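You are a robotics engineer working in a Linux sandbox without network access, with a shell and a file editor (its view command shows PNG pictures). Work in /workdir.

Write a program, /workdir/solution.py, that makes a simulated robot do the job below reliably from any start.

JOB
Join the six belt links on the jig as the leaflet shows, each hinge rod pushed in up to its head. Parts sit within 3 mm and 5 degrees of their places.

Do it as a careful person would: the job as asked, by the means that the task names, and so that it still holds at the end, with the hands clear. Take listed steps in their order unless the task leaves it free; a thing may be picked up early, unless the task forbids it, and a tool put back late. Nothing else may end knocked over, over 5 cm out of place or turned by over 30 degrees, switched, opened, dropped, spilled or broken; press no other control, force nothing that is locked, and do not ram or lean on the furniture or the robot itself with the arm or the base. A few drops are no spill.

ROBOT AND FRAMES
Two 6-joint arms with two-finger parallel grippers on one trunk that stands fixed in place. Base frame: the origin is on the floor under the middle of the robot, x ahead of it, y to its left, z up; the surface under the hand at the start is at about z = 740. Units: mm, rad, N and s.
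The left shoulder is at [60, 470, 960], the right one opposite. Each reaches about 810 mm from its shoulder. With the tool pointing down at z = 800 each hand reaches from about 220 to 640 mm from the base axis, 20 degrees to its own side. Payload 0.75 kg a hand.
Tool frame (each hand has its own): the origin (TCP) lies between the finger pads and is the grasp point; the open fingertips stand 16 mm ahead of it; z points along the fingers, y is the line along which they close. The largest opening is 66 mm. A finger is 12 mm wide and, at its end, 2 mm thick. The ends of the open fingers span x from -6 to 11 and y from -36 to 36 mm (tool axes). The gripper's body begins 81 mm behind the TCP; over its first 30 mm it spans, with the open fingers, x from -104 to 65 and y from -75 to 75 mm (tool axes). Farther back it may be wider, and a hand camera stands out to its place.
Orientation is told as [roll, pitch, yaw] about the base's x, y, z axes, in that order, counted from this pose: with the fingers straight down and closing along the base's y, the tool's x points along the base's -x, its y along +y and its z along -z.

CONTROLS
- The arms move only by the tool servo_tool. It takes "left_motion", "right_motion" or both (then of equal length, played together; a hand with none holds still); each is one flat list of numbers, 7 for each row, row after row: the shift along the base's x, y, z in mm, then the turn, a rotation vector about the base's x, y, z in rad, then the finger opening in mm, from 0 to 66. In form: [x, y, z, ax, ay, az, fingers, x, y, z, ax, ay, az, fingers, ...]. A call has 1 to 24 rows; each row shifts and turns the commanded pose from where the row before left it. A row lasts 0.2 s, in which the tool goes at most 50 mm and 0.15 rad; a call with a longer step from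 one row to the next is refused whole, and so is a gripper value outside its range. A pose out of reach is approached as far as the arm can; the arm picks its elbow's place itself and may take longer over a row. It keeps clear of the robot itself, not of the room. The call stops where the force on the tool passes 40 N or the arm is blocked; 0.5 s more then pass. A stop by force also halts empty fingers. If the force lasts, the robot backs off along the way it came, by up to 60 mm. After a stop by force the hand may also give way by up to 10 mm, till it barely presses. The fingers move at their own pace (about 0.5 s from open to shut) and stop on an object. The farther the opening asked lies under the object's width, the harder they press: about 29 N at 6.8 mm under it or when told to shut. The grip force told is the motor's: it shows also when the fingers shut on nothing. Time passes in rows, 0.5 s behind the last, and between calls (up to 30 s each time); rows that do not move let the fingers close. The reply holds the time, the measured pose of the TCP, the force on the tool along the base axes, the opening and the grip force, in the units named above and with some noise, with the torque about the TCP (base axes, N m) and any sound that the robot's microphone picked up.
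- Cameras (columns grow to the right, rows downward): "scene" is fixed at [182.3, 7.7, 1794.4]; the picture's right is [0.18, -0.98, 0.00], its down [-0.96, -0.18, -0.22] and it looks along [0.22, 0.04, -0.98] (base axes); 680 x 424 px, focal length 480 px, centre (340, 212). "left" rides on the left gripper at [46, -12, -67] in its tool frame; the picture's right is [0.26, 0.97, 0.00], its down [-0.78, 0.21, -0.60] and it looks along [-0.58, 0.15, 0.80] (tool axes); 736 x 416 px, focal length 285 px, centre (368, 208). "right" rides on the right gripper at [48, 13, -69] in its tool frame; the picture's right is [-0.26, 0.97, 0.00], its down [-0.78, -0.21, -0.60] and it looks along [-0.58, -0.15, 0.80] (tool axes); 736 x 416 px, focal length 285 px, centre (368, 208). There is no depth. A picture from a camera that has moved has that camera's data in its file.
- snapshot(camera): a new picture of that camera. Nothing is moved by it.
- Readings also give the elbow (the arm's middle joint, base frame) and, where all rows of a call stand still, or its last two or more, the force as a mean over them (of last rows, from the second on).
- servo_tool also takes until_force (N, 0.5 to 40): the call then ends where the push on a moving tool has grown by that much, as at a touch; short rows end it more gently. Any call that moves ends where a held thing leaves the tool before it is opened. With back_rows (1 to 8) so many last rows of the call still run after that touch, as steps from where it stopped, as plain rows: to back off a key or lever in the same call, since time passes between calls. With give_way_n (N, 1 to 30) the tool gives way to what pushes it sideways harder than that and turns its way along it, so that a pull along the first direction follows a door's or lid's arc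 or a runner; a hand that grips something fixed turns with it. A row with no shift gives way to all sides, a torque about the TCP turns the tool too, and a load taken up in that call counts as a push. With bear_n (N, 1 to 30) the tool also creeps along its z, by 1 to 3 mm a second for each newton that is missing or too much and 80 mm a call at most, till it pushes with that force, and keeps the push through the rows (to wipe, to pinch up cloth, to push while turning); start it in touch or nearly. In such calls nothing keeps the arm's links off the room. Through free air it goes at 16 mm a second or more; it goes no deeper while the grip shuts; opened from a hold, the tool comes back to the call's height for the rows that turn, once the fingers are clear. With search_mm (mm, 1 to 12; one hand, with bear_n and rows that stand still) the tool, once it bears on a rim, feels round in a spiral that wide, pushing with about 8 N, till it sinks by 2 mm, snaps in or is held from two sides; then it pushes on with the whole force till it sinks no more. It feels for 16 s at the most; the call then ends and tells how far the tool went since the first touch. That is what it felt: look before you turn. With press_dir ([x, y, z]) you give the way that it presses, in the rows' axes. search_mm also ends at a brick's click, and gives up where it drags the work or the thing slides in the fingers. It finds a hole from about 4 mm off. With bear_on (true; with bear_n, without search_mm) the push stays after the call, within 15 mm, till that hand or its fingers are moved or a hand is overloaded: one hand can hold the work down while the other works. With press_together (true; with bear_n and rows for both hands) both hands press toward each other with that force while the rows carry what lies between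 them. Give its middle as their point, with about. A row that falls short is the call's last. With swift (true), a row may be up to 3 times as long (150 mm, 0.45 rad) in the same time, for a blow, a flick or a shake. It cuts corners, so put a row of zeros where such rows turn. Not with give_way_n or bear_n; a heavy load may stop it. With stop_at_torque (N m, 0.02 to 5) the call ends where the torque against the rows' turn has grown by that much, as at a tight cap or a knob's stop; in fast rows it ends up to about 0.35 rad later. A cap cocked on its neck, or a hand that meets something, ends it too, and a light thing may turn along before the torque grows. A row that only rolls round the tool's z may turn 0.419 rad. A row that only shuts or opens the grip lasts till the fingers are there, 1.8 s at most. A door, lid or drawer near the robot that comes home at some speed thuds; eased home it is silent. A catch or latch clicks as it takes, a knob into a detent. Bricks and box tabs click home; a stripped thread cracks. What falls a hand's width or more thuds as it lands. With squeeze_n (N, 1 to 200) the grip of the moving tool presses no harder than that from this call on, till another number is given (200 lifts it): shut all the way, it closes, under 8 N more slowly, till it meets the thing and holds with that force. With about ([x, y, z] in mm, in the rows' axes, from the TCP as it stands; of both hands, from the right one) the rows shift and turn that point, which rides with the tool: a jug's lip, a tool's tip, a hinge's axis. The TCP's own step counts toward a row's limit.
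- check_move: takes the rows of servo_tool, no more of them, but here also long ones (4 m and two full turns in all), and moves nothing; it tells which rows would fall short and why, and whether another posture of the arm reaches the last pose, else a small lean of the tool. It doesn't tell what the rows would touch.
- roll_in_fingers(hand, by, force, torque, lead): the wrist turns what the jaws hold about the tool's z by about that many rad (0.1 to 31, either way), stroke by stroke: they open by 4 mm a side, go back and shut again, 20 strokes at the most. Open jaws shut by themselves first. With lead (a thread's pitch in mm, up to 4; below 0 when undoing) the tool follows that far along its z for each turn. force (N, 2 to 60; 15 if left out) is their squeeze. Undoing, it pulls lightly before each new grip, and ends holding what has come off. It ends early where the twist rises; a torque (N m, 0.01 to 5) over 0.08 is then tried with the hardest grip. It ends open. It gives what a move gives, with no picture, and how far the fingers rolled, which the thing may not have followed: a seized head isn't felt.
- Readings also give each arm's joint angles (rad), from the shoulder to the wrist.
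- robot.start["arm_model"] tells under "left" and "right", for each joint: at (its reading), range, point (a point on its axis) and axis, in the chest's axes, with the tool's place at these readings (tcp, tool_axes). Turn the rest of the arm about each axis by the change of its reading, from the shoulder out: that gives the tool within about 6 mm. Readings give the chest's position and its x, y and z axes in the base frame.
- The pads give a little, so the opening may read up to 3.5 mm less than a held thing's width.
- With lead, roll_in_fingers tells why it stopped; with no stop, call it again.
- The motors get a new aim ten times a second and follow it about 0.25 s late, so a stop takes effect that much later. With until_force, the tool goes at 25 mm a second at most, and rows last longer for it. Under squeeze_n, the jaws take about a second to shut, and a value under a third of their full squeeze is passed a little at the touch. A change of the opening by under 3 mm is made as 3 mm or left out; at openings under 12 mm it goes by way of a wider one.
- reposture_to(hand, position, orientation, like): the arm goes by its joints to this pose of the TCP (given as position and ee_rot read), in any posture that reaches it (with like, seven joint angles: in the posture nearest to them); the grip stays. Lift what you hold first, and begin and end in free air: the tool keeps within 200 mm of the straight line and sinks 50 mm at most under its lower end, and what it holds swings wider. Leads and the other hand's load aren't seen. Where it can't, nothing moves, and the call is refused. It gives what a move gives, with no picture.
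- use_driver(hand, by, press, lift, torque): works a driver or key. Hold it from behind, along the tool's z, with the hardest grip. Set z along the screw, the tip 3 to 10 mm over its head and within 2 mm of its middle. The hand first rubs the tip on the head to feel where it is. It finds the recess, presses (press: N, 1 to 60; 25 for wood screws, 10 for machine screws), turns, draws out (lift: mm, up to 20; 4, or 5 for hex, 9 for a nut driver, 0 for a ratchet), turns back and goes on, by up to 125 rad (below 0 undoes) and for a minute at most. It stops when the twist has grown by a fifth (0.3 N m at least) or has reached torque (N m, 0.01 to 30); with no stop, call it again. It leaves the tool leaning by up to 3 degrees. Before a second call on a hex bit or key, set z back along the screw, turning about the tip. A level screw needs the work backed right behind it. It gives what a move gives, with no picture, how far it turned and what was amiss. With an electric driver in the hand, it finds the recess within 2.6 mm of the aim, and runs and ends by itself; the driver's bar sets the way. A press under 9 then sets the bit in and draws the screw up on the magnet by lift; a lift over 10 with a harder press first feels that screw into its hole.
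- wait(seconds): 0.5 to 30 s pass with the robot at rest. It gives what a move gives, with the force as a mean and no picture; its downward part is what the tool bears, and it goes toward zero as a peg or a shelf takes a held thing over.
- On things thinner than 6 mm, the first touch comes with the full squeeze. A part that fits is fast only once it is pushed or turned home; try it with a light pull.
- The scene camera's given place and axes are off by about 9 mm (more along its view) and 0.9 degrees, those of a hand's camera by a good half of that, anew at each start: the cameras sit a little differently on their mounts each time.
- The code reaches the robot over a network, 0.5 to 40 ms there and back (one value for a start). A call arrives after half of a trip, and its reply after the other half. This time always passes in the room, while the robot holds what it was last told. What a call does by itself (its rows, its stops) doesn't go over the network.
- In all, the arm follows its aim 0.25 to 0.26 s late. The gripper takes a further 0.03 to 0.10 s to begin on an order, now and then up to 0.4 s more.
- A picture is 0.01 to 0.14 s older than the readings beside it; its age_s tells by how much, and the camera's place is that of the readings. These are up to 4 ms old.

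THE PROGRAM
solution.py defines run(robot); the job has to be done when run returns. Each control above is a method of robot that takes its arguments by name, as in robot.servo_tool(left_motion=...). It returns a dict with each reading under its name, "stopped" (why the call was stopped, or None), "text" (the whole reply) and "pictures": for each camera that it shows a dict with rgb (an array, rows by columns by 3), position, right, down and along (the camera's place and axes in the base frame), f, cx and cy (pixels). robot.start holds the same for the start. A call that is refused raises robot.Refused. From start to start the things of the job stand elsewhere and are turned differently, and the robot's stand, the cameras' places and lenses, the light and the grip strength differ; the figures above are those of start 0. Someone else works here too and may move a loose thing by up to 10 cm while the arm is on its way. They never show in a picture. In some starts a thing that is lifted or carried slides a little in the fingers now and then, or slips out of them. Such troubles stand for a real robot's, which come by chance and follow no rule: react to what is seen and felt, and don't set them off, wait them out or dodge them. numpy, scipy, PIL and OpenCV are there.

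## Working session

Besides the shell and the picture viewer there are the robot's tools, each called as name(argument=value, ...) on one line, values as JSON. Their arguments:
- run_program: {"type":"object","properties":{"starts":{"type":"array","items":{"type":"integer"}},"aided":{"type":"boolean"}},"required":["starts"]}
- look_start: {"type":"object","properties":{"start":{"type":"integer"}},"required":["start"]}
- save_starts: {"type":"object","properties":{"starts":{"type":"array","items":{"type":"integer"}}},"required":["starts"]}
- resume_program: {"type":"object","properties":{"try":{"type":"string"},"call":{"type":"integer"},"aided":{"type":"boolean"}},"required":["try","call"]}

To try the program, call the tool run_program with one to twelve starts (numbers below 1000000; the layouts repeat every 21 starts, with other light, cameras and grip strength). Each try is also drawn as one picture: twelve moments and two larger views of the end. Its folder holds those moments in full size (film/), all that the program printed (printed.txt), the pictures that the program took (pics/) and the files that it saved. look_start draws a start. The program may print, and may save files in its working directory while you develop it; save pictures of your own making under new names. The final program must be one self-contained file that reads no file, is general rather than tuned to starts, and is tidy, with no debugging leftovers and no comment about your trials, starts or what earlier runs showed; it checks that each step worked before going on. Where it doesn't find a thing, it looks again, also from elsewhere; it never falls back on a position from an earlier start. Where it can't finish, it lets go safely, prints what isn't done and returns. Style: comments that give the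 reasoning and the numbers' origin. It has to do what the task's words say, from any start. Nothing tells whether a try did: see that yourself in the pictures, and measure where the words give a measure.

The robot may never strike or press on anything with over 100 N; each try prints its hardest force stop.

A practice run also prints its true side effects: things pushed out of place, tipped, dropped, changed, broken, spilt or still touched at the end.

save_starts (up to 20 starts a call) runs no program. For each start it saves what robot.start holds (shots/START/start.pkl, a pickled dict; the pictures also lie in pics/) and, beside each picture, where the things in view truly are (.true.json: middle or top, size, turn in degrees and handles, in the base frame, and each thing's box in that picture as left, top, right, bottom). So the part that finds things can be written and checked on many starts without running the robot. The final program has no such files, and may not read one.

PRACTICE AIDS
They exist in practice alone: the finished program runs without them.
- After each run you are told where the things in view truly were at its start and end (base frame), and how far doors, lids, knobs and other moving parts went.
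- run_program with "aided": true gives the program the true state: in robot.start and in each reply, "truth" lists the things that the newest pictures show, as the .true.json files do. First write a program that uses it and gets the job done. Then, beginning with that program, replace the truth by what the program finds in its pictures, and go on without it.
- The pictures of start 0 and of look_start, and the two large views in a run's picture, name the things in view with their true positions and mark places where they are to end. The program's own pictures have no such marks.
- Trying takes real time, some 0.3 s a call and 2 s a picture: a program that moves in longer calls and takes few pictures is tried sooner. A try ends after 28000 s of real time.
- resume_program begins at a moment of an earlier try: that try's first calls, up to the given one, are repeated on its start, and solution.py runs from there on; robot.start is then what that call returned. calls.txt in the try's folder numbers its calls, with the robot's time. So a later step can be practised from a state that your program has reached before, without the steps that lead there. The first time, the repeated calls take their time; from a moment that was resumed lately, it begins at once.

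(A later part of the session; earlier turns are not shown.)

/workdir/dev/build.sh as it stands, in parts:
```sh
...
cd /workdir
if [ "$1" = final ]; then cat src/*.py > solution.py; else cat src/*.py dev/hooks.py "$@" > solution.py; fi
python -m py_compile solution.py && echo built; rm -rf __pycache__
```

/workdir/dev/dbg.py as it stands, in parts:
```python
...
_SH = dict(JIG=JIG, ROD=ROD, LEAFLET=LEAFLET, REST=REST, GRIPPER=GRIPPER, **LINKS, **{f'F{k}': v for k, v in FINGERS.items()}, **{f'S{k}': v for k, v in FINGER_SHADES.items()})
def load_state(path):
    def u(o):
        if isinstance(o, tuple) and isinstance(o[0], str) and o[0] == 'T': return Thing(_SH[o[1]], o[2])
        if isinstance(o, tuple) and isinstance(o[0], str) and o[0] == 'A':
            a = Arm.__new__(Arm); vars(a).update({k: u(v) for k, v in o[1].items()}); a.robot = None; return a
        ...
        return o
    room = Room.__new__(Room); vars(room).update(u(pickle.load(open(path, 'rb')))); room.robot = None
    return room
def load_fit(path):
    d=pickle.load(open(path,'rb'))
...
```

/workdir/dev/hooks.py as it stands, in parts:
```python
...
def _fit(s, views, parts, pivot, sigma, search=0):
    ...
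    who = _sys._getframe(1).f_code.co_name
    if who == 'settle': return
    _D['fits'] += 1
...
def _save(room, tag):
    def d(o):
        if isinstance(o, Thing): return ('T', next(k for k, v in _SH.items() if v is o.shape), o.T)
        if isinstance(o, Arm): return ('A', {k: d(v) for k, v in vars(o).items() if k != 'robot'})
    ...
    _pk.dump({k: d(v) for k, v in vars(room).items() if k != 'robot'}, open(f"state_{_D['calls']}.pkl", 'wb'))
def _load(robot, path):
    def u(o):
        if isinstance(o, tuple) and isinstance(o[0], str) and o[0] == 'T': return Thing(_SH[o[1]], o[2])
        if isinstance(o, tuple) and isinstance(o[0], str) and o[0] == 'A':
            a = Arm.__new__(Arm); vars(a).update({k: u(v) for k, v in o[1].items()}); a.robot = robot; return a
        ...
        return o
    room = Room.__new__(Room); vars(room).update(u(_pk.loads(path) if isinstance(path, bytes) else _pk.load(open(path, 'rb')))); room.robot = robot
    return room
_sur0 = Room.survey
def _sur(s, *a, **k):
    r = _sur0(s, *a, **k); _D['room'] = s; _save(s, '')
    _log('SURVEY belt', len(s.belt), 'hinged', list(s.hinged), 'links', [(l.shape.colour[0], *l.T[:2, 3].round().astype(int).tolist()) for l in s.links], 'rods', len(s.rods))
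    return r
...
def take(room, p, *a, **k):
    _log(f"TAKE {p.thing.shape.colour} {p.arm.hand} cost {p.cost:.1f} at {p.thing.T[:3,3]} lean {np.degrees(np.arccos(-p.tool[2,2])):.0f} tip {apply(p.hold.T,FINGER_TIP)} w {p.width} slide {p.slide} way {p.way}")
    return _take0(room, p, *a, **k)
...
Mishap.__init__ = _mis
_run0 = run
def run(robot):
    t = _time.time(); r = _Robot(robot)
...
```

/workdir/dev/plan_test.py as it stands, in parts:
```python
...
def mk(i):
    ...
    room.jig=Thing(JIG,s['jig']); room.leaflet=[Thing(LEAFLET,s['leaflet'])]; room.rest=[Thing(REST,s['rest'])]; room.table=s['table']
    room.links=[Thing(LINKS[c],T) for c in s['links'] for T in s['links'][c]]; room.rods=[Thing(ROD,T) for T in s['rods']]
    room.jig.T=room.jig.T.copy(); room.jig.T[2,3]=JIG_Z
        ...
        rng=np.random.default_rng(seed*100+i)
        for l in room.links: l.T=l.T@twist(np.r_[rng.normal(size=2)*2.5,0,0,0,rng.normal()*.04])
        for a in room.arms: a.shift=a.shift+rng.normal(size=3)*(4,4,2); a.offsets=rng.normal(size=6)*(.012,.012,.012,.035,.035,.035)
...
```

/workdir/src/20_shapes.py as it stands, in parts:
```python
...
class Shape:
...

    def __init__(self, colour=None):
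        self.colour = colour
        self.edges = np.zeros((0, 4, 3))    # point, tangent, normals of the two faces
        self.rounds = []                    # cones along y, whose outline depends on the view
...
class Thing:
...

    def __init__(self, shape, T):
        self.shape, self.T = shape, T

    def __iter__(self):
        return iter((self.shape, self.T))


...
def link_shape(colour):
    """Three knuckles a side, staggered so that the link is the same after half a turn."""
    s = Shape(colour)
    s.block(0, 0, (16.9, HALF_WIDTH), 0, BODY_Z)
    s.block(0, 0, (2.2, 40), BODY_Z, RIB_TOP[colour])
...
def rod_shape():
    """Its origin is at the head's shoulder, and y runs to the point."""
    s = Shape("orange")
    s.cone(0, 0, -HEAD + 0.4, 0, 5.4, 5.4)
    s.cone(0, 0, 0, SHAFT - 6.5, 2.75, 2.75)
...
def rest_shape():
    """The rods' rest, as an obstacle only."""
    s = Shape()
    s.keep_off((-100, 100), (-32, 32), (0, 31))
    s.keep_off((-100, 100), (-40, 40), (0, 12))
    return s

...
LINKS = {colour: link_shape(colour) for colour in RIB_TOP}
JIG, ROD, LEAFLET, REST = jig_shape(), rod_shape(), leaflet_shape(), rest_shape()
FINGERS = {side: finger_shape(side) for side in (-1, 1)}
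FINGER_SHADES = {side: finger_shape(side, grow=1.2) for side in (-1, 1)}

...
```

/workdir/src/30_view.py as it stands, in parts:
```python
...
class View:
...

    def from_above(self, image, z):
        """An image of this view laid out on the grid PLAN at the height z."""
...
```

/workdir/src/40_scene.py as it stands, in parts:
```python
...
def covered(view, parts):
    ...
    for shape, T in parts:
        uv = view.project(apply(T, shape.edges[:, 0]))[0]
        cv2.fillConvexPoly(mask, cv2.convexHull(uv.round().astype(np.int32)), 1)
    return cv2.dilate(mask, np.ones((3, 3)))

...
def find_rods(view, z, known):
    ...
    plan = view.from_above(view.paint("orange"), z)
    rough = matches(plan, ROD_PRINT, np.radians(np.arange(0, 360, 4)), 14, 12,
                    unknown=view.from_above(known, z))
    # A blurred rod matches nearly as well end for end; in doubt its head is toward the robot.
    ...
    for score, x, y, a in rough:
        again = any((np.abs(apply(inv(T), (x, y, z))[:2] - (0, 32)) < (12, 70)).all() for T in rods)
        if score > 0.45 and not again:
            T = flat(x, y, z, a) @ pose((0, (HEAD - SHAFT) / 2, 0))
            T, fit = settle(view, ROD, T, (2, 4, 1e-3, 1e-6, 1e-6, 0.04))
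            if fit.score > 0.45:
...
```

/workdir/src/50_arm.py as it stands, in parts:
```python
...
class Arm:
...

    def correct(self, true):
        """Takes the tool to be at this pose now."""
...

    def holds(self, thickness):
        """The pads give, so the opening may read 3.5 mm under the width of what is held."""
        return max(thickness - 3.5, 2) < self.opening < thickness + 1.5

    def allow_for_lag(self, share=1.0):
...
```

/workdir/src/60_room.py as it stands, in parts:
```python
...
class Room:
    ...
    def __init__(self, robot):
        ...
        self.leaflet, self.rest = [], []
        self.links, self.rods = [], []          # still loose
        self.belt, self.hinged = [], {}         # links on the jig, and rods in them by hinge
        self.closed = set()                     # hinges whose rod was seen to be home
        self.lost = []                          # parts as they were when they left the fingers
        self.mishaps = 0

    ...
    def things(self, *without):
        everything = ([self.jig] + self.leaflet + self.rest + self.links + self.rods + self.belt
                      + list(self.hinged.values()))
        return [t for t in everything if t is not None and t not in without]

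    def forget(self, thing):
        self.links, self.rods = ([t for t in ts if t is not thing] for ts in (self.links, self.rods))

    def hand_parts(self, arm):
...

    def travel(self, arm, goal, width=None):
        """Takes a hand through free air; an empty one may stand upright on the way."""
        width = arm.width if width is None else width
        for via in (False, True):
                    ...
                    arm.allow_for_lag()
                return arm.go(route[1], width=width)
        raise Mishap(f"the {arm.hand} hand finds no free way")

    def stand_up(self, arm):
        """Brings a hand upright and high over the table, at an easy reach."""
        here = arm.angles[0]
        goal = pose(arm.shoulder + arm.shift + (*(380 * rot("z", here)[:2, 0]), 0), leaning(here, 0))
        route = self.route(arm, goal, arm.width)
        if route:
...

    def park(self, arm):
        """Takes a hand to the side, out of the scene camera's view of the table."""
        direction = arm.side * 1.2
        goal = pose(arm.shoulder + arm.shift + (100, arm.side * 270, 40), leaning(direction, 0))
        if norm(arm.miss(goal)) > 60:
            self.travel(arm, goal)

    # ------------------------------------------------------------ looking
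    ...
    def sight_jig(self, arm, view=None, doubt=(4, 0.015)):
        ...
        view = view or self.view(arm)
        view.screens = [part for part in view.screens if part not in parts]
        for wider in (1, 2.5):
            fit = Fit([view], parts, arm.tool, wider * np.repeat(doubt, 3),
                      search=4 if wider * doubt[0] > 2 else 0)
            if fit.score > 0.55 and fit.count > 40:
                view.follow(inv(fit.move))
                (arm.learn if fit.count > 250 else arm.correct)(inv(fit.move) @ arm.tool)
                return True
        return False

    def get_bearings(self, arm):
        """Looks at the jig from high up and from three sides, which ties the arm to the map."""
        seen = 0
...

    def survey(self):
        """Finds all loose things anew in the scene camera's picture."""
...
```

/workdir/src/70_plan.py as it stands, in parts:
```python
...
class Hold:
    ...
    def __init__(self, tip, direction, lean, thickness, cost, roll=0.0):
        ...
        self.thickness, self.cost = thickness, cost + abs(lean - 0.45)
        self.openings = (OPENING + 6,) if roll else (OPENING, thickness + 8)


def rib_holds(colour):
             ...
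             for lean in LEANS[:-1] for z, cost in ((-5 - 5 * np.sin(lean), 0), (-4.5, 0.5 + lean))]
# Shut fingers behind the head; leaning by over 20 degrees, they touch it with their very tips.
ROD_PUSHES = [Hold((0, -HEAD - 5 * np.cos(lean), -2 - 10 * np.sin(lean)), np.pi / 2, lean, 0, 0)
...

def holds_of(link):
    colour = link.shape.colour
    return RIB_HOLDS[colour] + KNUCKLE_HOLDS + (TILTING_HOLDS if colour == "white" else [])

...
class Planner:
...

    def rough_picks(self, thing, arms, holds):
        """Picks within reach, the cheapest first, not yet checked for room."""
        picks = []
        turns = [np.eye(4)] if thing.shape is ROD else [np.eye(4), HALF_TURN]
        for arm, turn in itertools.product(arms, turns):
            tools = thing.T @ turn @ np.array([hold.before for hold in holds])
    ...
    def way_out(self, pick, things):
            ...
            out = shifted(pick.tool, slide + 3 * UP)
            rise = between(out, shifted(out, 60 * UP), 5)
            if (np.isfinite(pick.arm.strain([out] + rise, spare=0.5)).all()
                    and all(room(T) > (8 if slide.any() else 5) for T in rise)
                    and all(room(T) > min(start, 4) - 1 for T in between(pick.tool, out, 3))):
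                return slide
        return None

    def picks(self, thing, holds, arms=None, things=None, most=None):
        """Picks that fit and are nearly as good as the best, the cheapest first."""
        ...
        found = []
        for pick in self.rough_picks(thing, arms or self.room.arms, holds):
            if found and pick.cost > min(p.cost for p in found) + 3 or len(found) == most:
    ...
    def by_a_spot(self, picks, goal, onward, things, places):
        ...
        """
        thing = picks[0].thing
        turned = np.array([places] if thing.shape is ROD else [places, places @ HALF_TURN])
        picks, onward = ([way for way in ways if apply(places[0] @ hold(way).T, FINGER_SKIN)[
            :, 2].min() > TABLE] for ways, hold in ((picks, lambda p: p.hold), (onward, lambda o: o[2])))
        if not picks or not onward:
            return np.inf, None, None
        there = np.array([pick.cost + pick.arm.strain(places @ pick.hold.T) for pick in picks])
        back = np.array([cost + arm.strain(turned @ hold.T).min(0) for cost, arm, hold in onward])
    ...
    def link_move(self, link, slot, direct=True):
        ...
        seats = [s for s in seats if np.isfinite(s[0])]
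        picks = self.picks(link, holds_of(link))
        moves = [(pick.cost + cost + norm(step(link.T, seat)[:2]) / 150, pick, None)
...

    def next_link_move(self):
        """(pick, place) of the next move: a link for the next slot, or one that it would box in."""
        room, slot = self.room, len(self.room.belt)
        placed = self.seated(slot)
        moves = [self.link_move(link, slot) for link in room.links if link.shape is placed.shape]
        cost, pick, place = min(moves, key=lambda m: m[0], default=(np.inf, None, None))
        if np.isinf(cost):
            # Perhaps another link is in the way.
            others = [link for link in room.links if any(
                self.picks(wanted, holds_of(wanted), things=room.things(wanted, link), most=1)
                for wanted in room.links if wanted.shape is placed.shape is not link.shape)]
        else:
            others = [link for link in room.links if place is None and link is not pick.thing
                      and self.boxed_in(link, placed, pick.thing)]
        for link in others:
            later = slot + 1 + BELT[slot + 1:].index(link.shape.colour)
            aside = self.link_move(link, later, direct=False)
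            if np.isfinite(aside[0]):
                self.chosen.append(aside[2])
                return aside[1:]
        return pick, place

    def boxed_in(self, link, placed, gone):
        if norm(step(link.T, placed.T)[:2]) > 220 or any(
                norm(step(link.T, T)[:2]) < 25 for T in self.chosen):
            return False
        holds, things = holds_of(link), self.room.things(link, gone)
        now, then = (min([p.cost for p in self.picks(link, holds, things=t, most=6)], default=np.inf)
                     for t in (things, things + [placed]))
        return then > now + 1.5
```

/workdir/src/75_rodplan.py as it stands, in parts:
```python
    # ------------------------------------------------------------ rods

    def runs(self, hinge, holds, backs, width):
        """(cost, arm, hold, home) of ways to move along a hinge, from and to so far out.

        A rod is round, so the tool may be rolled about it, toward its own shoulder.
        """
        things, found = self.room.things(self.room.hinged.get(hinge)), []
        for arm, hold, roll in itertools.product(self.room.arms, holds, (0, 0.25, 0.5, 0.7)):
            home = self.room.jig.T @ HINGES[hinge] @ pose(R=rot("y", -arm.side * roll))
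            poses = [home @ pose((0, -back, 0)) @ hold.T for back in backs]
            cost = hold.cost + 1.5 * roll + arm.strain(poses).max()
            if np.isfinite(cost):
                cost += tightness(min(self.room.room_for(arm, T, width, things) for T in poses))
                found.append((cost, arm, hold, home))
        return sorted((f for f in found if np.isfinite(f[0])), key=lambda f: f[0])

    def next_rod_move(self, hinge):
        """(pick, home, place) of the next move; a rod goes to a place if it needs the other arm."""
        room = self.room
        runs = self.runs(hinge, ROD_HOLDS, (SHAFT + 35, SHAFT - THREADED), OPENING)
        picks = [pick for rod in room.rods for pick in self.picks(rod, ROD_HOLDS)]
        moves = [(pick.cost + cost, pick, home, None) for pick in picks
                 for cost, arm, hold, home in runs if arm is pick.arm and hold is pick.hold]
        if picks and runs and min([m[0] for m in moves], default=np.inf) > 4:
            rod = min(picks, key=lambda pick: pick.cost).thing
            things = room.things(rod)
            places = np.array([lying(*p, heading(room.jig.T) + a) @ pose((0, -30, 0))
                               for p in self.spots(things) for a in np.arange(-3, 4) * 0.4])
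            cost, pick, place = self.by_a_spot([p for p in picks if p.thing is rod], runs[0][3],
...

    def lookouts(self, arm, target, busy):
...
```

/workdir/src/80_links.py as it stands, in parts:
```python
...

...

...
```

```bash
cd /workdir; cp -r src my/src_017; ls runs/017_start17/pics | sed -n 1,200p | tr '\n' ' ' | cut -c1-600; grep -n "look_closely" runs/017_start17/log.txt | sed -n 19,24p | cut -c1-120; grep "grip" runs/017_start{17,26,31}/log.txt | grep -A0 " 0 -> 9\| 0 -> 1[01]\| 0 -> 8" | cut -c1-140 | tail -24
```

```text
000_left.json 000_left.png 000_right.json 000_right.png 000_scene.json 000_scene.png 004_left.json 004_left.png 009_right.json 009_right.png 016_scene.json 016_scene.png 023_left.json 023_left.png 027_left.json 027_left.png 031_left.json 031_left.png 036_scene.json 036_scene.png 044_right.json 044_right.png 047_right.json 047_right.png 053_right.json 053_right.png 059_scene.json 059_scene.png 064_left.json 064_left.png 068_left.json 068_left.png 076_left.json 076_left.png 081_left.json 081_left.png 086_left.json 086_left.png 090_left.json 090_left.png 099_left.json 099_left.png 104_scene.json 
166:[287|640]     fit81 look_closely sc 0.80 n 61 mv [-10.7  -0.1  -1.6][ 0.1 -0.   1. ] sd [0.1 0.9 1.6][1.1 0.  0.4]
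168:[290|644]     fit82 look_closely sc 0.81 n 123 mv [0.5 0.3 0.2][-0.6 -0.  -0.1] sd [0.1 0.5 0.7][0.4 0.  0.1]
169:[290|644]     fit83 look_closely sc 0.76 n 183 mv [-0.3 -0.6  1.1][-0.5 -0.  -0.2] sd [0.1 0.4 0.6][0.3 0.  0.1]
178:[314|705]     fit85 look_closely sc 0.77 n 80 mv [-7.1 -1.   0.2][-0.4 -0.   1.2] sd [0.1 0.9 1.3][1.1 0.  0.3]
180:[317|708]     fit86 look_closely sc 0.77 n 123 mv [ 0.1 -0.3  0.4][-0. -0. -0.] sd [0.2 0.6 0.7][0.3 0.  0.1]
181:[317|708]     fit87 look_closely sc 0.76 n 202 mv [-0.1 -0.3  0.4][-0.2 -0.  -0. ] sd [0.1 0.4 0.5][0.3 0.  0.1]
--
runs/017_start26/log.txt:[417|930]     grip right 0 -> 9.5 miss before [ 0.9  0.3 -0.7] F [1.4 1.9 2.8]
--
runs/017_start26/log.txt:[442|987]     grip right 0 -> 9.5 miss before [-0.8  1.   0.4] F [0.5 0.  3.6]
--
runs/017_start26/log.txt:[466|1043]     grip right 0 -> 9.5 miss before [-0.9  0.6  0.5] F [ 0.4 -0.1  2.5]
--
runs/017_start26/log.txt:[517|1160]     grip left 0 -> 9.5 miss before [-0.2 -1.4 -1.1] F [ 0.  -2.  10.3]
--
runs/017_start26/log.txt:[548|1225]     grip left 0 -> 9.5 miss before [ 0.2  1.2 -2.6] F [-8.   8.2 15.1]
--
runs/017_start31/log.txt:[371|810]     grip right 0 -> 9.6 miss before [-0.1  0.6  1.8] F [-0.5 -0.3  2.6]
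--
runs/017_start31/log.txt:[402|877]     grip right 0 -> 9.3 miss before [2.8 2.6 5.4] F [ 0.6  2.1 -0.9]
--
runs/017_start31/log.txt:[429|940]     grip left 0 -> 9.6 miss before [ 0.  -0.1 -1. ] F [-3.6  6.9  3.1]
--
runs/017_start31/log.txt:[457|1004]     grip right 0 -> 9.6 miss before [0.4 0.5 1.1] F [0.3 2.5 3.7]
--
runs/017_start31/log.txt:[487|1070]     grip left 0 -> 9.6 miss before [ 1.   1.2 -4.7] F [-5.7  6.2 21.6]
--
runs/017_start31/log.txt:[520|1140]     grip left 0 -> 9.6 miss before [ 0.3  1.  -1.9] F [-6.9  8.8 13.6]
--
runs/017_start31/log.txt:[549|1207]     grip right 0 -> 9.6 miss before [-0.1  1.   1.1] F [1.6 0.8 4.2]
```

```bash
cd /workdir; python mont.py my/a.png 2 r 0.55 runs/017_start17/f081a.jpg runs/017_start17/f082a.jpg runs/017_start31/$(grep "look_closely" runs/017_start31/log.txt | awk -F'fit' '$1 ~ /^\[4(7[0-9]|8[0-7])/ {print $2}' | awk '{printf "f%03da.jpg\n",$1}' | head -1) runs/017_start31/$(grep "look_closely" runs/017_start31/log.txt | awk -F'fit' '$1 ~ /^\[4(7[0-9]|8[0-7])/ {print $2}' | awk '{printf "f%03da.jpg\n",$1}' | sed -n 2p); sed -n '/^\[470|/,/^\[488|/p' runs/017_start31/log.txt | cut -c1-200
```

```text
[470|1032] SURVEY belt 6 hinged [] links [] rods 4
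[470|1032] TAKE orange left cost 1.1 at [428.4  18.  745.5] lean 8 tip [ 0.  -7.9 -5. ] w 22.0 slide [0. 0. 0.] way [-0. -0. -1.]
[475|1052]     fit110 look_closely sc 0.89 n 126 mv [-1.9  1.1 -7.5][-1.8 -0.   0.1] sd [0.2 0.7 1.5][0.7 0.  0.2]
[478|1060]     approach left ok=True n=3 miss [ 0.5 -0.9  0.6] turn [-0.1 -0.2 -0. ] lag [  3.6  30.1 -62.9  -1.1  22.5  11.5] F [ 0.7 -0.4  1.9]
[480|1061]     fit111 look_closely sc 0.84 n 126 mv [-0.3  1.7  0.7][0.  0.  0.1] sd [0.1 0.5 0.8][0.4 0.  0.1]
[480|1061]     fit112 look_closely sc 0.72 n 252 mv [ 0.2 -0.5  0.2][0.1 0.  0.1] sd [0.1 0.4 0.7][0.4 0.  0.1]
[481|1064]     approach left ok=True n=1 miss [0.3 0.1 1. ] turn [ 0.3  0.  -0.1] lag [  3.6  30.1 -62.9  -1.1  22.5  11.5] F [ 0.8 -2.4  3.6]
[487|1070]     grip left 0 -> 9.6 miss before [ 1.   1.2 -4.7] F [-5.7  6.2 21.6]
[488|1071] MISHAP the hinge can't be watched ['run', 'work', 'move_a_rod', 'thread', 'post_watcher']
```

View /workdir/my/a.png

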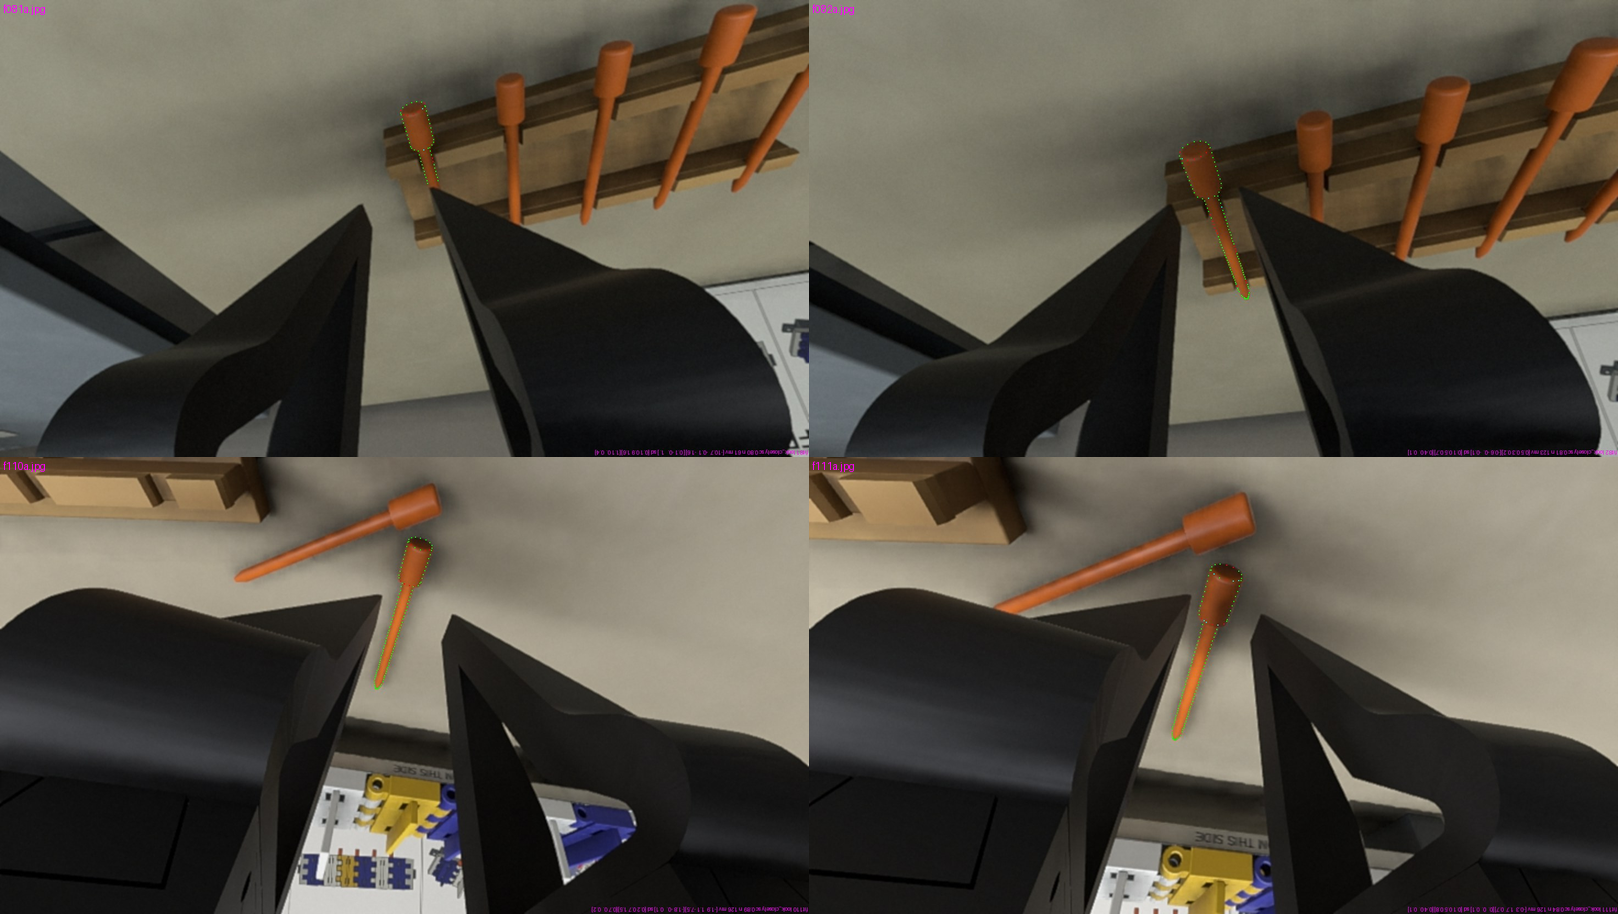

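```bash
cd /workdir; python - <<'E'
import re
def sub(path, old, new, count=1):
    s=open(path).read()
    assert s.count(old)>=1, (path, old)
    if count==1: assert s.count(old)==1, (path, old, s.count(old))
    open(path,'w').write(s.replace(old,new))

# ---- shapes
p='src/20_shapes.py'
sub(p,'''    def __init__(self, shape, T):
        self.shape, self.T = shape, T

    def __iter__(self):
        return iter((self.shape, self.T))
''','''    def __init__(self, shape, T, askew=False):
        self.shape, self.T = shape, T
        self.askew = askew                  # it lies tilted, or on top of something

    def __iter__(self):
        return iter((self.shape, self.T))

    @property
    def middle(self):
        return apply(self.T, self.shape.middle)

    def is_at(self, other, within=30.0):
        return self.shape is other.shape and norm((self.middle - other.middle)[:2]) < within
''')
sub(p,'''    def __init__(self, colour=None):
        self.colour = colour
''','''    def __init__(self, colour=None, middle=(0, 0, 0)):
        self.colour, self.middle = colour, middle
''')
sub(p,'s = Shape(colour)\n','s = Shape(colour, (0, 0, HINGE_Z))\n')
sub(p,'s = Shape("orange")\n','s = Shape("orange", (0, (SHAFT - HEAD) / 2, 0))\n')
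sub(p,'''    """The rods' rest, as an obstacle only."""
    s = Shape()
    s.keep_off((-100, 100), (-32, 32), (0, 31))
    s.keep_off((-100, 100), (-40, 40), (0, 12))
''','''    """The rods' rest, as an obstacle only: two rails on a board."""
    s = Shape()
    s.keep_off((-100, 100), (-32, -20), (0, 31))
    s.keep_off((-100, 100), (20, 32), (0, 31))
    s.keep_off((-100, 100), (-40, 40), (0, 12))
''')
sub(p,'''JIG, ROD, LEAFLET, REST = jig_shape(), rod_shape(), leaflet_shape(), rest_shape()
''','''JIG, ROD, LEAFLET, REST = jig_shape(), rod_shape(), leaflet_shape(), rest_shape()
PARTS = [*LINKS.values(), ROD]
''')
open(p,'a').write('\n\n')

# ---- scene
p='src/40_scene.py'
sub(p,'''        uv = view.project(apply(T, shape.edges[:, 0]))[0]
        cv2.fillConvexPoly(mask, cv2.convexHull(uv.round().astype(np.int32)), 1)
''','''        uv, depth = view.project(apply(T, shape.edges[:, 0]))
        if (depth > 15).any():
            cv2.fillConvexPoly(mask, cv2.convexHull(uv[depth > 15].round().astype(np.int32)), 1)
''')
sub(p,'''    rough = matches(plan, ROD_PRINT, np.radians(np.arange(0, 360, 4)), 14, 12,
''','''    # Each rod also matches when shifted along itself, so many more places are taken than five.
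    rough = matches(plan, ROD_PRINT, np.radians(np.arange(0, 360, 4)), 60, 12,
''')
sub(p,'''        again = any((np.abs(apply(inv(T), (x, y, z))[:2] - (0, 32)) < (12, 70)).all() for T in rods)
        if score > 0.45 and not again:
            T = flat(x, y, z, a) @ pose((0, (HEAD - SHAFT) / 2, 0))
''','''        again = any((np.abs(apply(inv(T), (x, y, z)) - ROD.middle)[:2] < (12, 70)).all()
                    for T in rods)
        if score > 0.45 and not again:
            T = flat(x, y, z, a) @ inv(pose(ROD.middle))
''')
open(p,'a').write('''

def find_strays(view, shape, guesses, known):
    """Parts of one shape in a close picture, tilted or on top of things, the likeliest first."""
    rod = shape is ROD
    starts = list(guesses)
    for z in (TABLE + 15, JIG_Z + 15):
        rough = matches(view.from_above(view.paint(shape.colour), z),
                        ROD_PRINT if rod else LINK_PRINT,
                        np.radians(np.arange(0, 360 if rod else 180, 7.5)), 6, 35 if rod else 55,
                        unknown=view.from_above(known, z))
        starts += [flat(x, y, z, a) @ inv(pose(shape.middle)) for score, x, y, a in rough
                   if score > 0.3]
    found = []
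    for T in starts + [T @ END_FOR_END for T in starts if rod]:
        for share in (1, 0.3):
            sigma = share * np.array((8, 8, 15, 0.25, 1e-6 if rod else 0.25, 0.12))
            fit = Fit([view], [(shape, T)], T @ pose(shape.middle), sigma, search=3)
            T = fit.move @ T
        # Most of it has to show, in its colour, and it can't be sunk into the table.
        showing = fit.count / len(shape.outline(apply(inv(T), view.camera[:3, 3]))[0])
        spine = [(0, y, 0) for y in range(-15, 75, 5)] if rod else box((-9, 9), (-30, 30), (14,))
        if (fit.score > 0.6 and showing > 0.4 and view.share_of(shape.colour, apply(T, spine)) > 0.3
                and apply(T, shape.skin)[:, 2].min() > TABLE - 12):
            found.append(((fit.score - 0.5) * showing, Thing(shape, T)))
    things = [thing for _, thing in sorted(found, key=lambda f: -f[0])]
    return [t for k, t in enumerate(things) if not any(t.is_at(other) for other in things[:k])]


''')
p='src/30_view.py'
sub(p,'''    def from_above(self, image, z):''','''    def share_of(self, colour, points):
        """How much of this colour the picture shows at these points."""
        u, v = np.clip(self.project(points)[0].round(), 0, self.size - 1).astype(int).T
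        return self.paint(colour)[v, u].mean()

    def from_above(self, image, z):''')

# ---- arm
p='src/50_arm.py'
sub(p,'''    def holds(self, thickness):
        """The pads give, so the opening may read 3.5 mm under the width of what is held."""
        return max(thickness - 3.5, 2) < self.opening < thickness + 1.5
''','''    def holds(self, thickness, play=1.5):
        """The pads give, so the opening may read 3.5 mm under the width of what is held."""
        return max(thickness - 3.5, 2) < self.opening < thickness + play

    def tip_height(self, T):
        """How far the fingers' lowest corner would be over the table at the pose T."""
        return apply(T, finger_skin(self.opening))[:, 2].min() - TABLE
''')
open(p,'a').write('\n\n')

# ---- room
p='src/60_room.py'
sub(p,'''        self.links, self.rods = [], []          # still loose
''','''        self.loose = []                         # links and rods that are still to be used
        self.spotted = []                       # those of them that a hand's camera has found
''')
sub(p,'''        self.lost = []                          # parts as they were when they left the fingers
''','''        self.lost = []                          # parts as they were last known, to be looked for
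        self.ghosts = []                        # parts that a closer look showed not to be there
''')
sub(p,'''        everything = ([self.jig] + self.leaflet + self.rest + self.links + self.rods + self.belt
                      + list(self.hinged.values()))
        return [t for t in everything if t is not None and t not in without]

    def forget(self, thing):
        self.links, self.rods = ([t for t in ts if t is not thing] for ts in (self.links, self.rods))
''','''        everything = ([self.jig] + self.leaflet + self.rest + self.loose + self.belt
                      + list(self.hinged.values()))
        return [t for t in everything if t is not None and t not in without]

    def lying_about(self, *shapes):
        return [thing for thing in self.loose if thing.shape in shapes]

    def lacks(self, shape):
        """Whether fewer loose parts of a shape are known than the job still needs."""
        needed = (len(HINGES) - len(self.hinged) if shape is ROD
                  else BELT[len(self.belt):].count(shape.colour))
        return len(self.lying_about(shape)) < needed

    def forget(self, thing):
        self.loose = [t for t in self.loose if t is not thing]
        self.spotted = [t for t in self.spotted if t is not thing]
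''')
sub(p,'''    def travel(self, arm, goal, width=None):
        """Takes a hand through free air; an empty one may stand upright on the way."""
''','''    def try_to_travel(self, arm, goal, width=None):
        """Takes a hand through free air, if there is a way; an empty one may stand up for it."""
''')
sub(p,'''                return arm.go(route[1], width=width)
        raise Mishap(f"the {arm.hand} hand finds no free way")
''','''                arm.go(route[1], width=width)
                return True
        return False

    def travel(self, arm, goal, width=None):
        if not self.try_to_travel(arm, goal, width):
            raise Mishap(f"the {arm.hand} hand finds no free way")
''')
sub(p,'''    def park(self, arm):
        """Takes a hand to the side, out of the scene camera's view of the table."""
        direction = arm.side * 1.2
        goal = pose(arm.shoulder + arm.shift + (100, arm.side * 270, 40), leaning(direction, 0))
        if norm(arm.miss(goal)) > 60:
            self.travel(arm, goal)
''','''    def park(self, *arms):
        """Takes hands to the side, out of the scene camera's view; one may bar the other's way."""
        for arm in arms * 2:
            goal = pose(arm.shoulder + arm.shift + (100, arm.side * 270, 40),
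                        leaning(arm.side * 1.2, 0))
            if norm(arm.miss(goal)) > 60:
                self.try_to_travel(arm, goal)
''')
sub(p,'''        view.screens = [part for part in view.screens if part not in parts]
        for wider in (1, 2.5):
            fit = Fit([view], parts, arm.tool, wider * np.repeat(doubt, 3),
                      search=4 if wider * doubt[0] > 2 else 0)
            if fit.score > 0.55 and fit.count > 40:
                view.follow(inv(fit.move))
                (arm.learn if fit.count > 250 else arm.correct)(inv(fit.move) @ arm.tool)
                return True
        return False
''','''        view.screens = [part for part in view.screens if part not in parts]
        for wider in (1, 2.5):
            fit = Fit([view], parts, arm.tool, wider * np.repeat(doubt, 3),
                      search=4 if wider * doubt[0] > 2 else 0)
            seen = fit.score > 0.55 and fit.count > 40
            if seen:
                view.follow(inv(fit.move))
                (arm.learn if fit.count > 250 else arm.correct)(inv(fit.move) @ arm.tool)
                break
        view.screens += parts
        return seen
''')
s=open(p).read()
s=s[:s.index('    def survey(self):')]+'''    def locate_jig(self, view):
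        """If the scene camera's view doesn't show the jig, each hand looks from high up."""
        jig = find_jig(view)
        for arm, reach in itertools.product(self.arms, (380, 480)):
            direction = -arm.side * 0.7
            goal = pose(arm.shoulder + reach * rot("z", direction)[:, 0] + 60 * UP,
                        leaning(direction, 0))
            if jig is None and self.try_to_travel(arm, goal):
                view = self.view(arm)
                jig = find_jig(view)
                self.park(arm)
        if jig is None:
            raise Mishap("the jig isn't to be seen")
        self.jig, self.table = Thing(JIG, jig), find_table(view, jig)

    def resting(self, view, thing):
        """A part as it would be if it lay level, on the table or in the rest, where it shows."""
        def at(z):
            return view.ground(view.project(thing.T[:3, 3])[0], z)[:2]

        if thing.shape is not ROD:
            return Thing(thing.shape, flat(*at(TABLE), TABLE, heading(thing.T)))
        if any((np.abs(apply(inv(rest.T), thing.middle)[:2]) < (100, 35)).all()
               for rest in self.rest):
            return Thing(ROD, flat(*at(ROD_Z), ROD_Z, heading(thing.T)))
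        return Thing(ROD, lying(*at(TABLE + HEAD_RADIUS), heading(thing.T)))

    def survey(self):
        """Finds the loose things anew in the scene camera's picture."""
        self.park(*self.arms)
        view = View(self.picture("scene"))
        if self.jig is None:
            self.locate_jig(view)
        leaflet, rest = find_leaflet(view, self.jig.T), find_rest(view)
        self.leaflet = self.leaflet if leaflet is None else [Thing(LEAFLET, leaflet)]
        self.rest = self.rest if rest is None else [Thing(REST, rest)]
        view.screens = [self.jig] + self.belt
        known = covered(view, [self.jig] + self.leaflet + self.belt + list(self.hinged.values()))
        rods = [self.resting(view, Thing(ROD, T)) for T in find_rods(view, ROD_Z, known)]
        # The rods in the rest all point the same way; the surest of them tells which.
        stored = [rod for rod in rods if rod.T[2, 3] == ROD_Z]
        for rod in stored:
            if rod.T[:3, 1] @ stored[0].T[:3, 1] < -0.9:
                rod.T = rod.T @ END_FOR_END
        self.loose = list(self.spotted)
        links = [Thing(shape, T) for colour, shape in LINKS.items() if self.lacks(shape)
                 for T in find_links(view, colour, known)]
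        for thing in links + rods:
            if self.lacks(thing.shape) and not any(
                    thing.is_at(other) for other in self.spotted + self.ghosts):
                self.loose.append(thing)


'''
open(p,'w').write(s)

# ---- plan
p='src/70_plan.py'
sub(p,'''        self.openings = (OPENING + 6,) if roll else (OPENING, thickness + 8)
''','''        self.openings = (OPENING + 6,) if roll else (OPENING, thickness + 8)
        self.play = 8 if roll else 1.5      # how much wider it may read before it is lifted
''')
sub(p,'''# Shut fingers behind the head;''','''# For a rod that has fallen so that its head can't be had; it is only taken to another spot.
SHAFT_HOLDS = [Hold((0, y, -3), direction, lean, 5.5, 3) for y in (15, 32, 50)
               for direction in (np.pi / 2, -np.pi / 2) for lean in (0, 0.35)]
# Shut fingers behind the head;''')
sub(p,'''def holds_of(link):
    colour = link.shape.colour
''','''def holds_of(thing):
    colour = thing.shape.colour
    if thing.shape is ROD:
        return ROD_HOLDS + SHAFT_HOLDS
''')
sub(p,'''            rise = between(out, shifted(out, 60 * UP), 5)
            if (np.isfinite(pick.arm.strain([out] + rise, spare=0.5)).all()
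                    and all(room(T) > (8 if slide.any() else 5) for T in rise)
''','''            rise = between(out, shifted(out, 60 * UP), 5)
            # A part that touches others only has to gain room as it rises.
            needs = np.full(5, 8) if slide.any() else np.minimum(start + 6 * np.arange(1, 6), 5)
            if (np.isfinite(pick.arm.strain([out] + rise, spare=0.5)).all()
                    and all(room(T) > need for T, need in zip(rise, needs))
''')
sub(p,'''    def picks(self, thing, holds, arms=None, things=None, most=None):''','''    def picks(self, thing, things=None, most=None):''')
sub(p,'''self.rough_picks(thing, arms or self.room.arms, holds):''','''self.rough_picks(thing):''')
sub(p,'''    def rough_picks(self, thing, arms, holds):
        """Picks within reach, the cheapest first, not yet checked for room."""
        picks = []
''','''    def rough_picks(self, thing):
        """Picks within reach, the cheapest first, not yet checked for room."""
        picks, holds = [], holds_of(thing)
''')
sub(p,'itertools.product(arms, turns)','itertools.product(self.room.arms, turns)')
sub(p,'''        thing = picks[0].thing
        turned = np.array([places] if thing.shape is ROD else [places, places @ HALF_TURN])
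        picks, onward = ([way for way in ways if apply(places[0] @ hold(way).T, FINGER_SKIN)[
            :, 2].min() > TABLE] for ways, hold in ((picks, lambda p: p.hold), (onward, lambda o: o[2])))
        if not picks or not onward:
            return np.inf, None, None
''','''        def serves(arm, hold):
            return len(places) and arm.tip_height(places[0] @ hold.T) > 0

        picks = [pick for pick in picks if serves(pick.arm, pick.hold)]
        onward = [way for way in onward if serves(*way[1:])]
        if not picks or not onward:
            return np.inf, None, None
        thing = picks[0].thing
        turned = np.array([places] if thing.shape is ROD else [places, places @ HALF_TURN])
''')
sub(p,'picks = self.picks(link, holds_of(link))','picks = self.picks(link)')
s=open(p).read()
s=s[:s.index('    def next_link_move(self):')]+'''    def next_link_move(self):
        """(pick, place) of the next move: a link for the next slot, or one that is in the way."""
        room, slot = self.room, len(self.room.belt)
        placed, links = self.seated(slot), room.lying_about(*LINKS.values())
        wanted = room.lying_about(placed.shape)
        # What lies askew may lie on another part or on the jig, so it goes first.
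        moves = [self.link_move(link, slot) for link in wanted]
        moves = [move for move in moves if np.isfinite(move[0])]
        _, pick, place = min(moves, key=lambda m: (not m[1].thing.askew, m[0]), default=(None,) * 3)
        if pick is None:
            others = [link for link in links if link not in wanted and any(
                self.picks(other, room.things(other, link), most=1) for other in wanted)]
        else:
            others = [link for link in links if place is None and link is not pick.thing
                      and self.boxed_in(link, placed, pick.thing)]
        for link in [link for link in links if link.askew and link not in wanted] + others:
            later = [k for k in range(slot + 1, len(BELT)) if BELT[k] == link.shape.colour]
            cost, *aside = self.link_move(link, min(later, default=slot), direct=False)
            if np.isfinite(cost):
                self.chosen.append(aside[1])
                return aside
        return pick, place

    def boxed_in(self, link, placed, gone):
        """Whether a link would be much harder to get once another one is placed."""
        if norm(step(link.T, placed.T)[:2]) > 220 or any(
                norm(step(link.T, T)[:2]) < 25 for T in self.chosen):
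            return False
        things = self.room.things(link, gone)
        now, then = (min([pick.cost for pick in self.picks(link, t, most=6)], default=np.inf)
                     for t in (things, things + [placed]))
        return then > now + 1.5

'''
open(p,'w').write(s)

open('src/75_rodplan.py','w').write('''    # ------------------------------------------------------------ rods

    def runs(self, hinge, holds, backs, width, without):
        """(cost, arm, hold, home) of ways to move along a hinge, from and to so far out.

        A rod is round, so the tool may be rolled about it, toward its own shoulder.
        """
        things, found = self.room.things(*without), []
        for arm, hold, roll in itertools.product(self.room.arms, holds, (0, 0.25, 0.5, 0.7)):
            home = self.room.jig.T @ HINGES[hinge] @ pose(R=rot("y", -arm.side * roll))
            poses = [home @ pose((0, -back, 0)) @ hold.T for back in backs]
            cost = hold.cost + 1.5 * roll + arm.strain(poses).max()
            if np.isfinite(cost):
                cost += tightness(min(self.room.room_for(arm, T, width, things) for T in poses))
                found.append((cost, arm, hold, home))
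        return sorted((f for f in found if np.isfinite(f[0])), key=lambda f: f[0])

    def next_rod_move(self, hinge):
        """(pick, home, place) of the next move; a rod goes to a place if it needs another hold."""
        room = self.room
        picks = [pick for rod in room.lying_about(ROD) for pick in self.picks(rod)]
        picks = [pick for pick in picks if pick.thing.askew] or picks
        runs = self.runs(hinge, ROD_HOLDS, (SHAFT + 35, SHAFT - THREADED), OPENING,
                         [pick.thing for pick in picks if pick.thing.askew])
        moves = [(pick.cost + cost, pick, home, None) for pick in picks
                 for cost, arm, hold, home in runs if arm is pick.arm and hold is pick.hold]
        if picks and runs and min([m[0] for m in moves], default=np.inf) > 4:
            rod = min(picks, key=lambda pick: pick.cost).thing
            things = room.things(rod)
            places = np.array([lying(*p, heading(room.jig.T) + a) @ pose((0, -30, 0))
                               for p in self.spots(things) for a in np.arange(-3, 4) * 0.4])
            cost, pick, place = self.by_a_spot([p for p in picks if p.thing is rod], runs[0][3],
                                               [run[:3] for run in runs], things, places)
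            moves.append((cost + 1, pick, None, place))
        return min(moves, key=lambda m: m[0], default=(0, None, None, None))[1:]

    # ------------------------------------------------------------ looking

    def lookouts(self, arm, target, busy):
        """Poses from which a hand's camera sees a point past the parts busy, the best first."""
        found, things = [], self.room.things() + busy
        screens = [(shape, P) for shape, P in things if shape is not ROD]
        for turn, lean, distance in itertools.product((0.6, 0.9, 1.2, 1.5), (0.3, 0.5, 0.7),
                                                      (160, 190, 220, 260, 300)):
            T = arm.aimed(target, heading(self.room.jig.T) - arm.side * turn, lean, distance)
            eye = (T @ arm.mount)[:3, 3]
            cost = arm.strain(T, spare=1.5) / 2 + abs(turn - 1.1) + abs(lean - 0.6) + distance / 60
            hidden = any(shape.hides(apply(inv(P), eye), apply(inv(P), [target]))[0]
                         for shape, P in screens)
            if np.isfinite(cost) and not hidden and self.room.room_for(arm, T, OPEN, things) > 30:
                found.append((cost, T))
        return [T for _, T in sorted(found, key=lambda f: f[0])]

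    def overlooks(self, target):
        """(arm, pose) from which a camera looks down on a point, from various sides.

        The fingers stay 130 mm over the table, higher than a link that lies on top of the belt.
        """
        found = []
        for arm, turn in itertools.product(self.room.arms, (0, -0.8, 0.8)):
            way = target - arm.shoulder
            for lean, distance in itertools.product((0, 0.25, 0.5), (220, 250, 290, 340)):
                T = arm.aimed(target, np.arctan2(way[1], way[0]) + turn, lean, distance)
                if (arm.tip_height(T) > 130 and arm.strain(T, spare=1.5) < 2
                        and self.room.room_for(arm, T, OPEN, self.room.things()) > 30):
                    found.append((distance / 60 + lean + abs(turn), arm, T))
                    break
        return [choice[1:] for choice in sorted(found, key=lambda f: f[0])]


''')
sub('src/50_arm.py','''    def correct(self, true):''','''    def aimed(self, target, direction, lean, distance):
        """The tool's pose at which its camera has a point in view from so far off."""
        R = leaning(direction, lean)
        # 0.38 rad off the tool's z, the camera looks just under its own fingertips.
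        eye = target - distance * R @ rot("y", -0.38)[:, 2]
        return pose(eye - R @ self.mount[:3, 3], R)

    def correct(self, true):''')

# ---- links
p='src/80_links.py'
sub(p,'''    sigma = (doubt, doubt, doubt / 2, 0.02, 1e-6 if thing.shape is ROD else 0.02, doubt / 120)
    fit = Fit([view], [thing], thing.T, sigma, search=4 if doubt > 3 else 1)
    if fit.score < 0.45 or fit.count < 40:
        raise Mishap("the part isn't where it was")
''','''    tilt = 0.06 if thing.askew else 0.02
    sigma = (doubt, doubt, doubt / 2, tilt, 1e-6 if thing.shape is ROD else tilt, doubt / 120)
    fit = Fit([view], [thing], thing.T, sigma, search=4 if doubt > 3 else 1)
    if fit.score < 0.45 or fit.count < 40:
        room.lost.append(thing)
        raise Mishap("the part isn't where it was")
''')
sub(p,'''    # The turn on the table is the part's own; the rest is the arm's and the map's error.
    turn = rot("z", heading(seen) - heading(thing.T))
''','''    # The turn on the table is the part's own, as is the tilt of one that lies askew; the rest
    # is the arm's and the map's error.
    turn = (seen[:3, :3] @ thing.T[:3, :3].T if thing.askew
            else rot("z", heading(seen) - heading(thing.T)))
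''')
sub(p,'''    arm.creep(pick.tool, tolerance=2)
    arm.grip(0)
    if not arm.holds(pick.hold.thickness):
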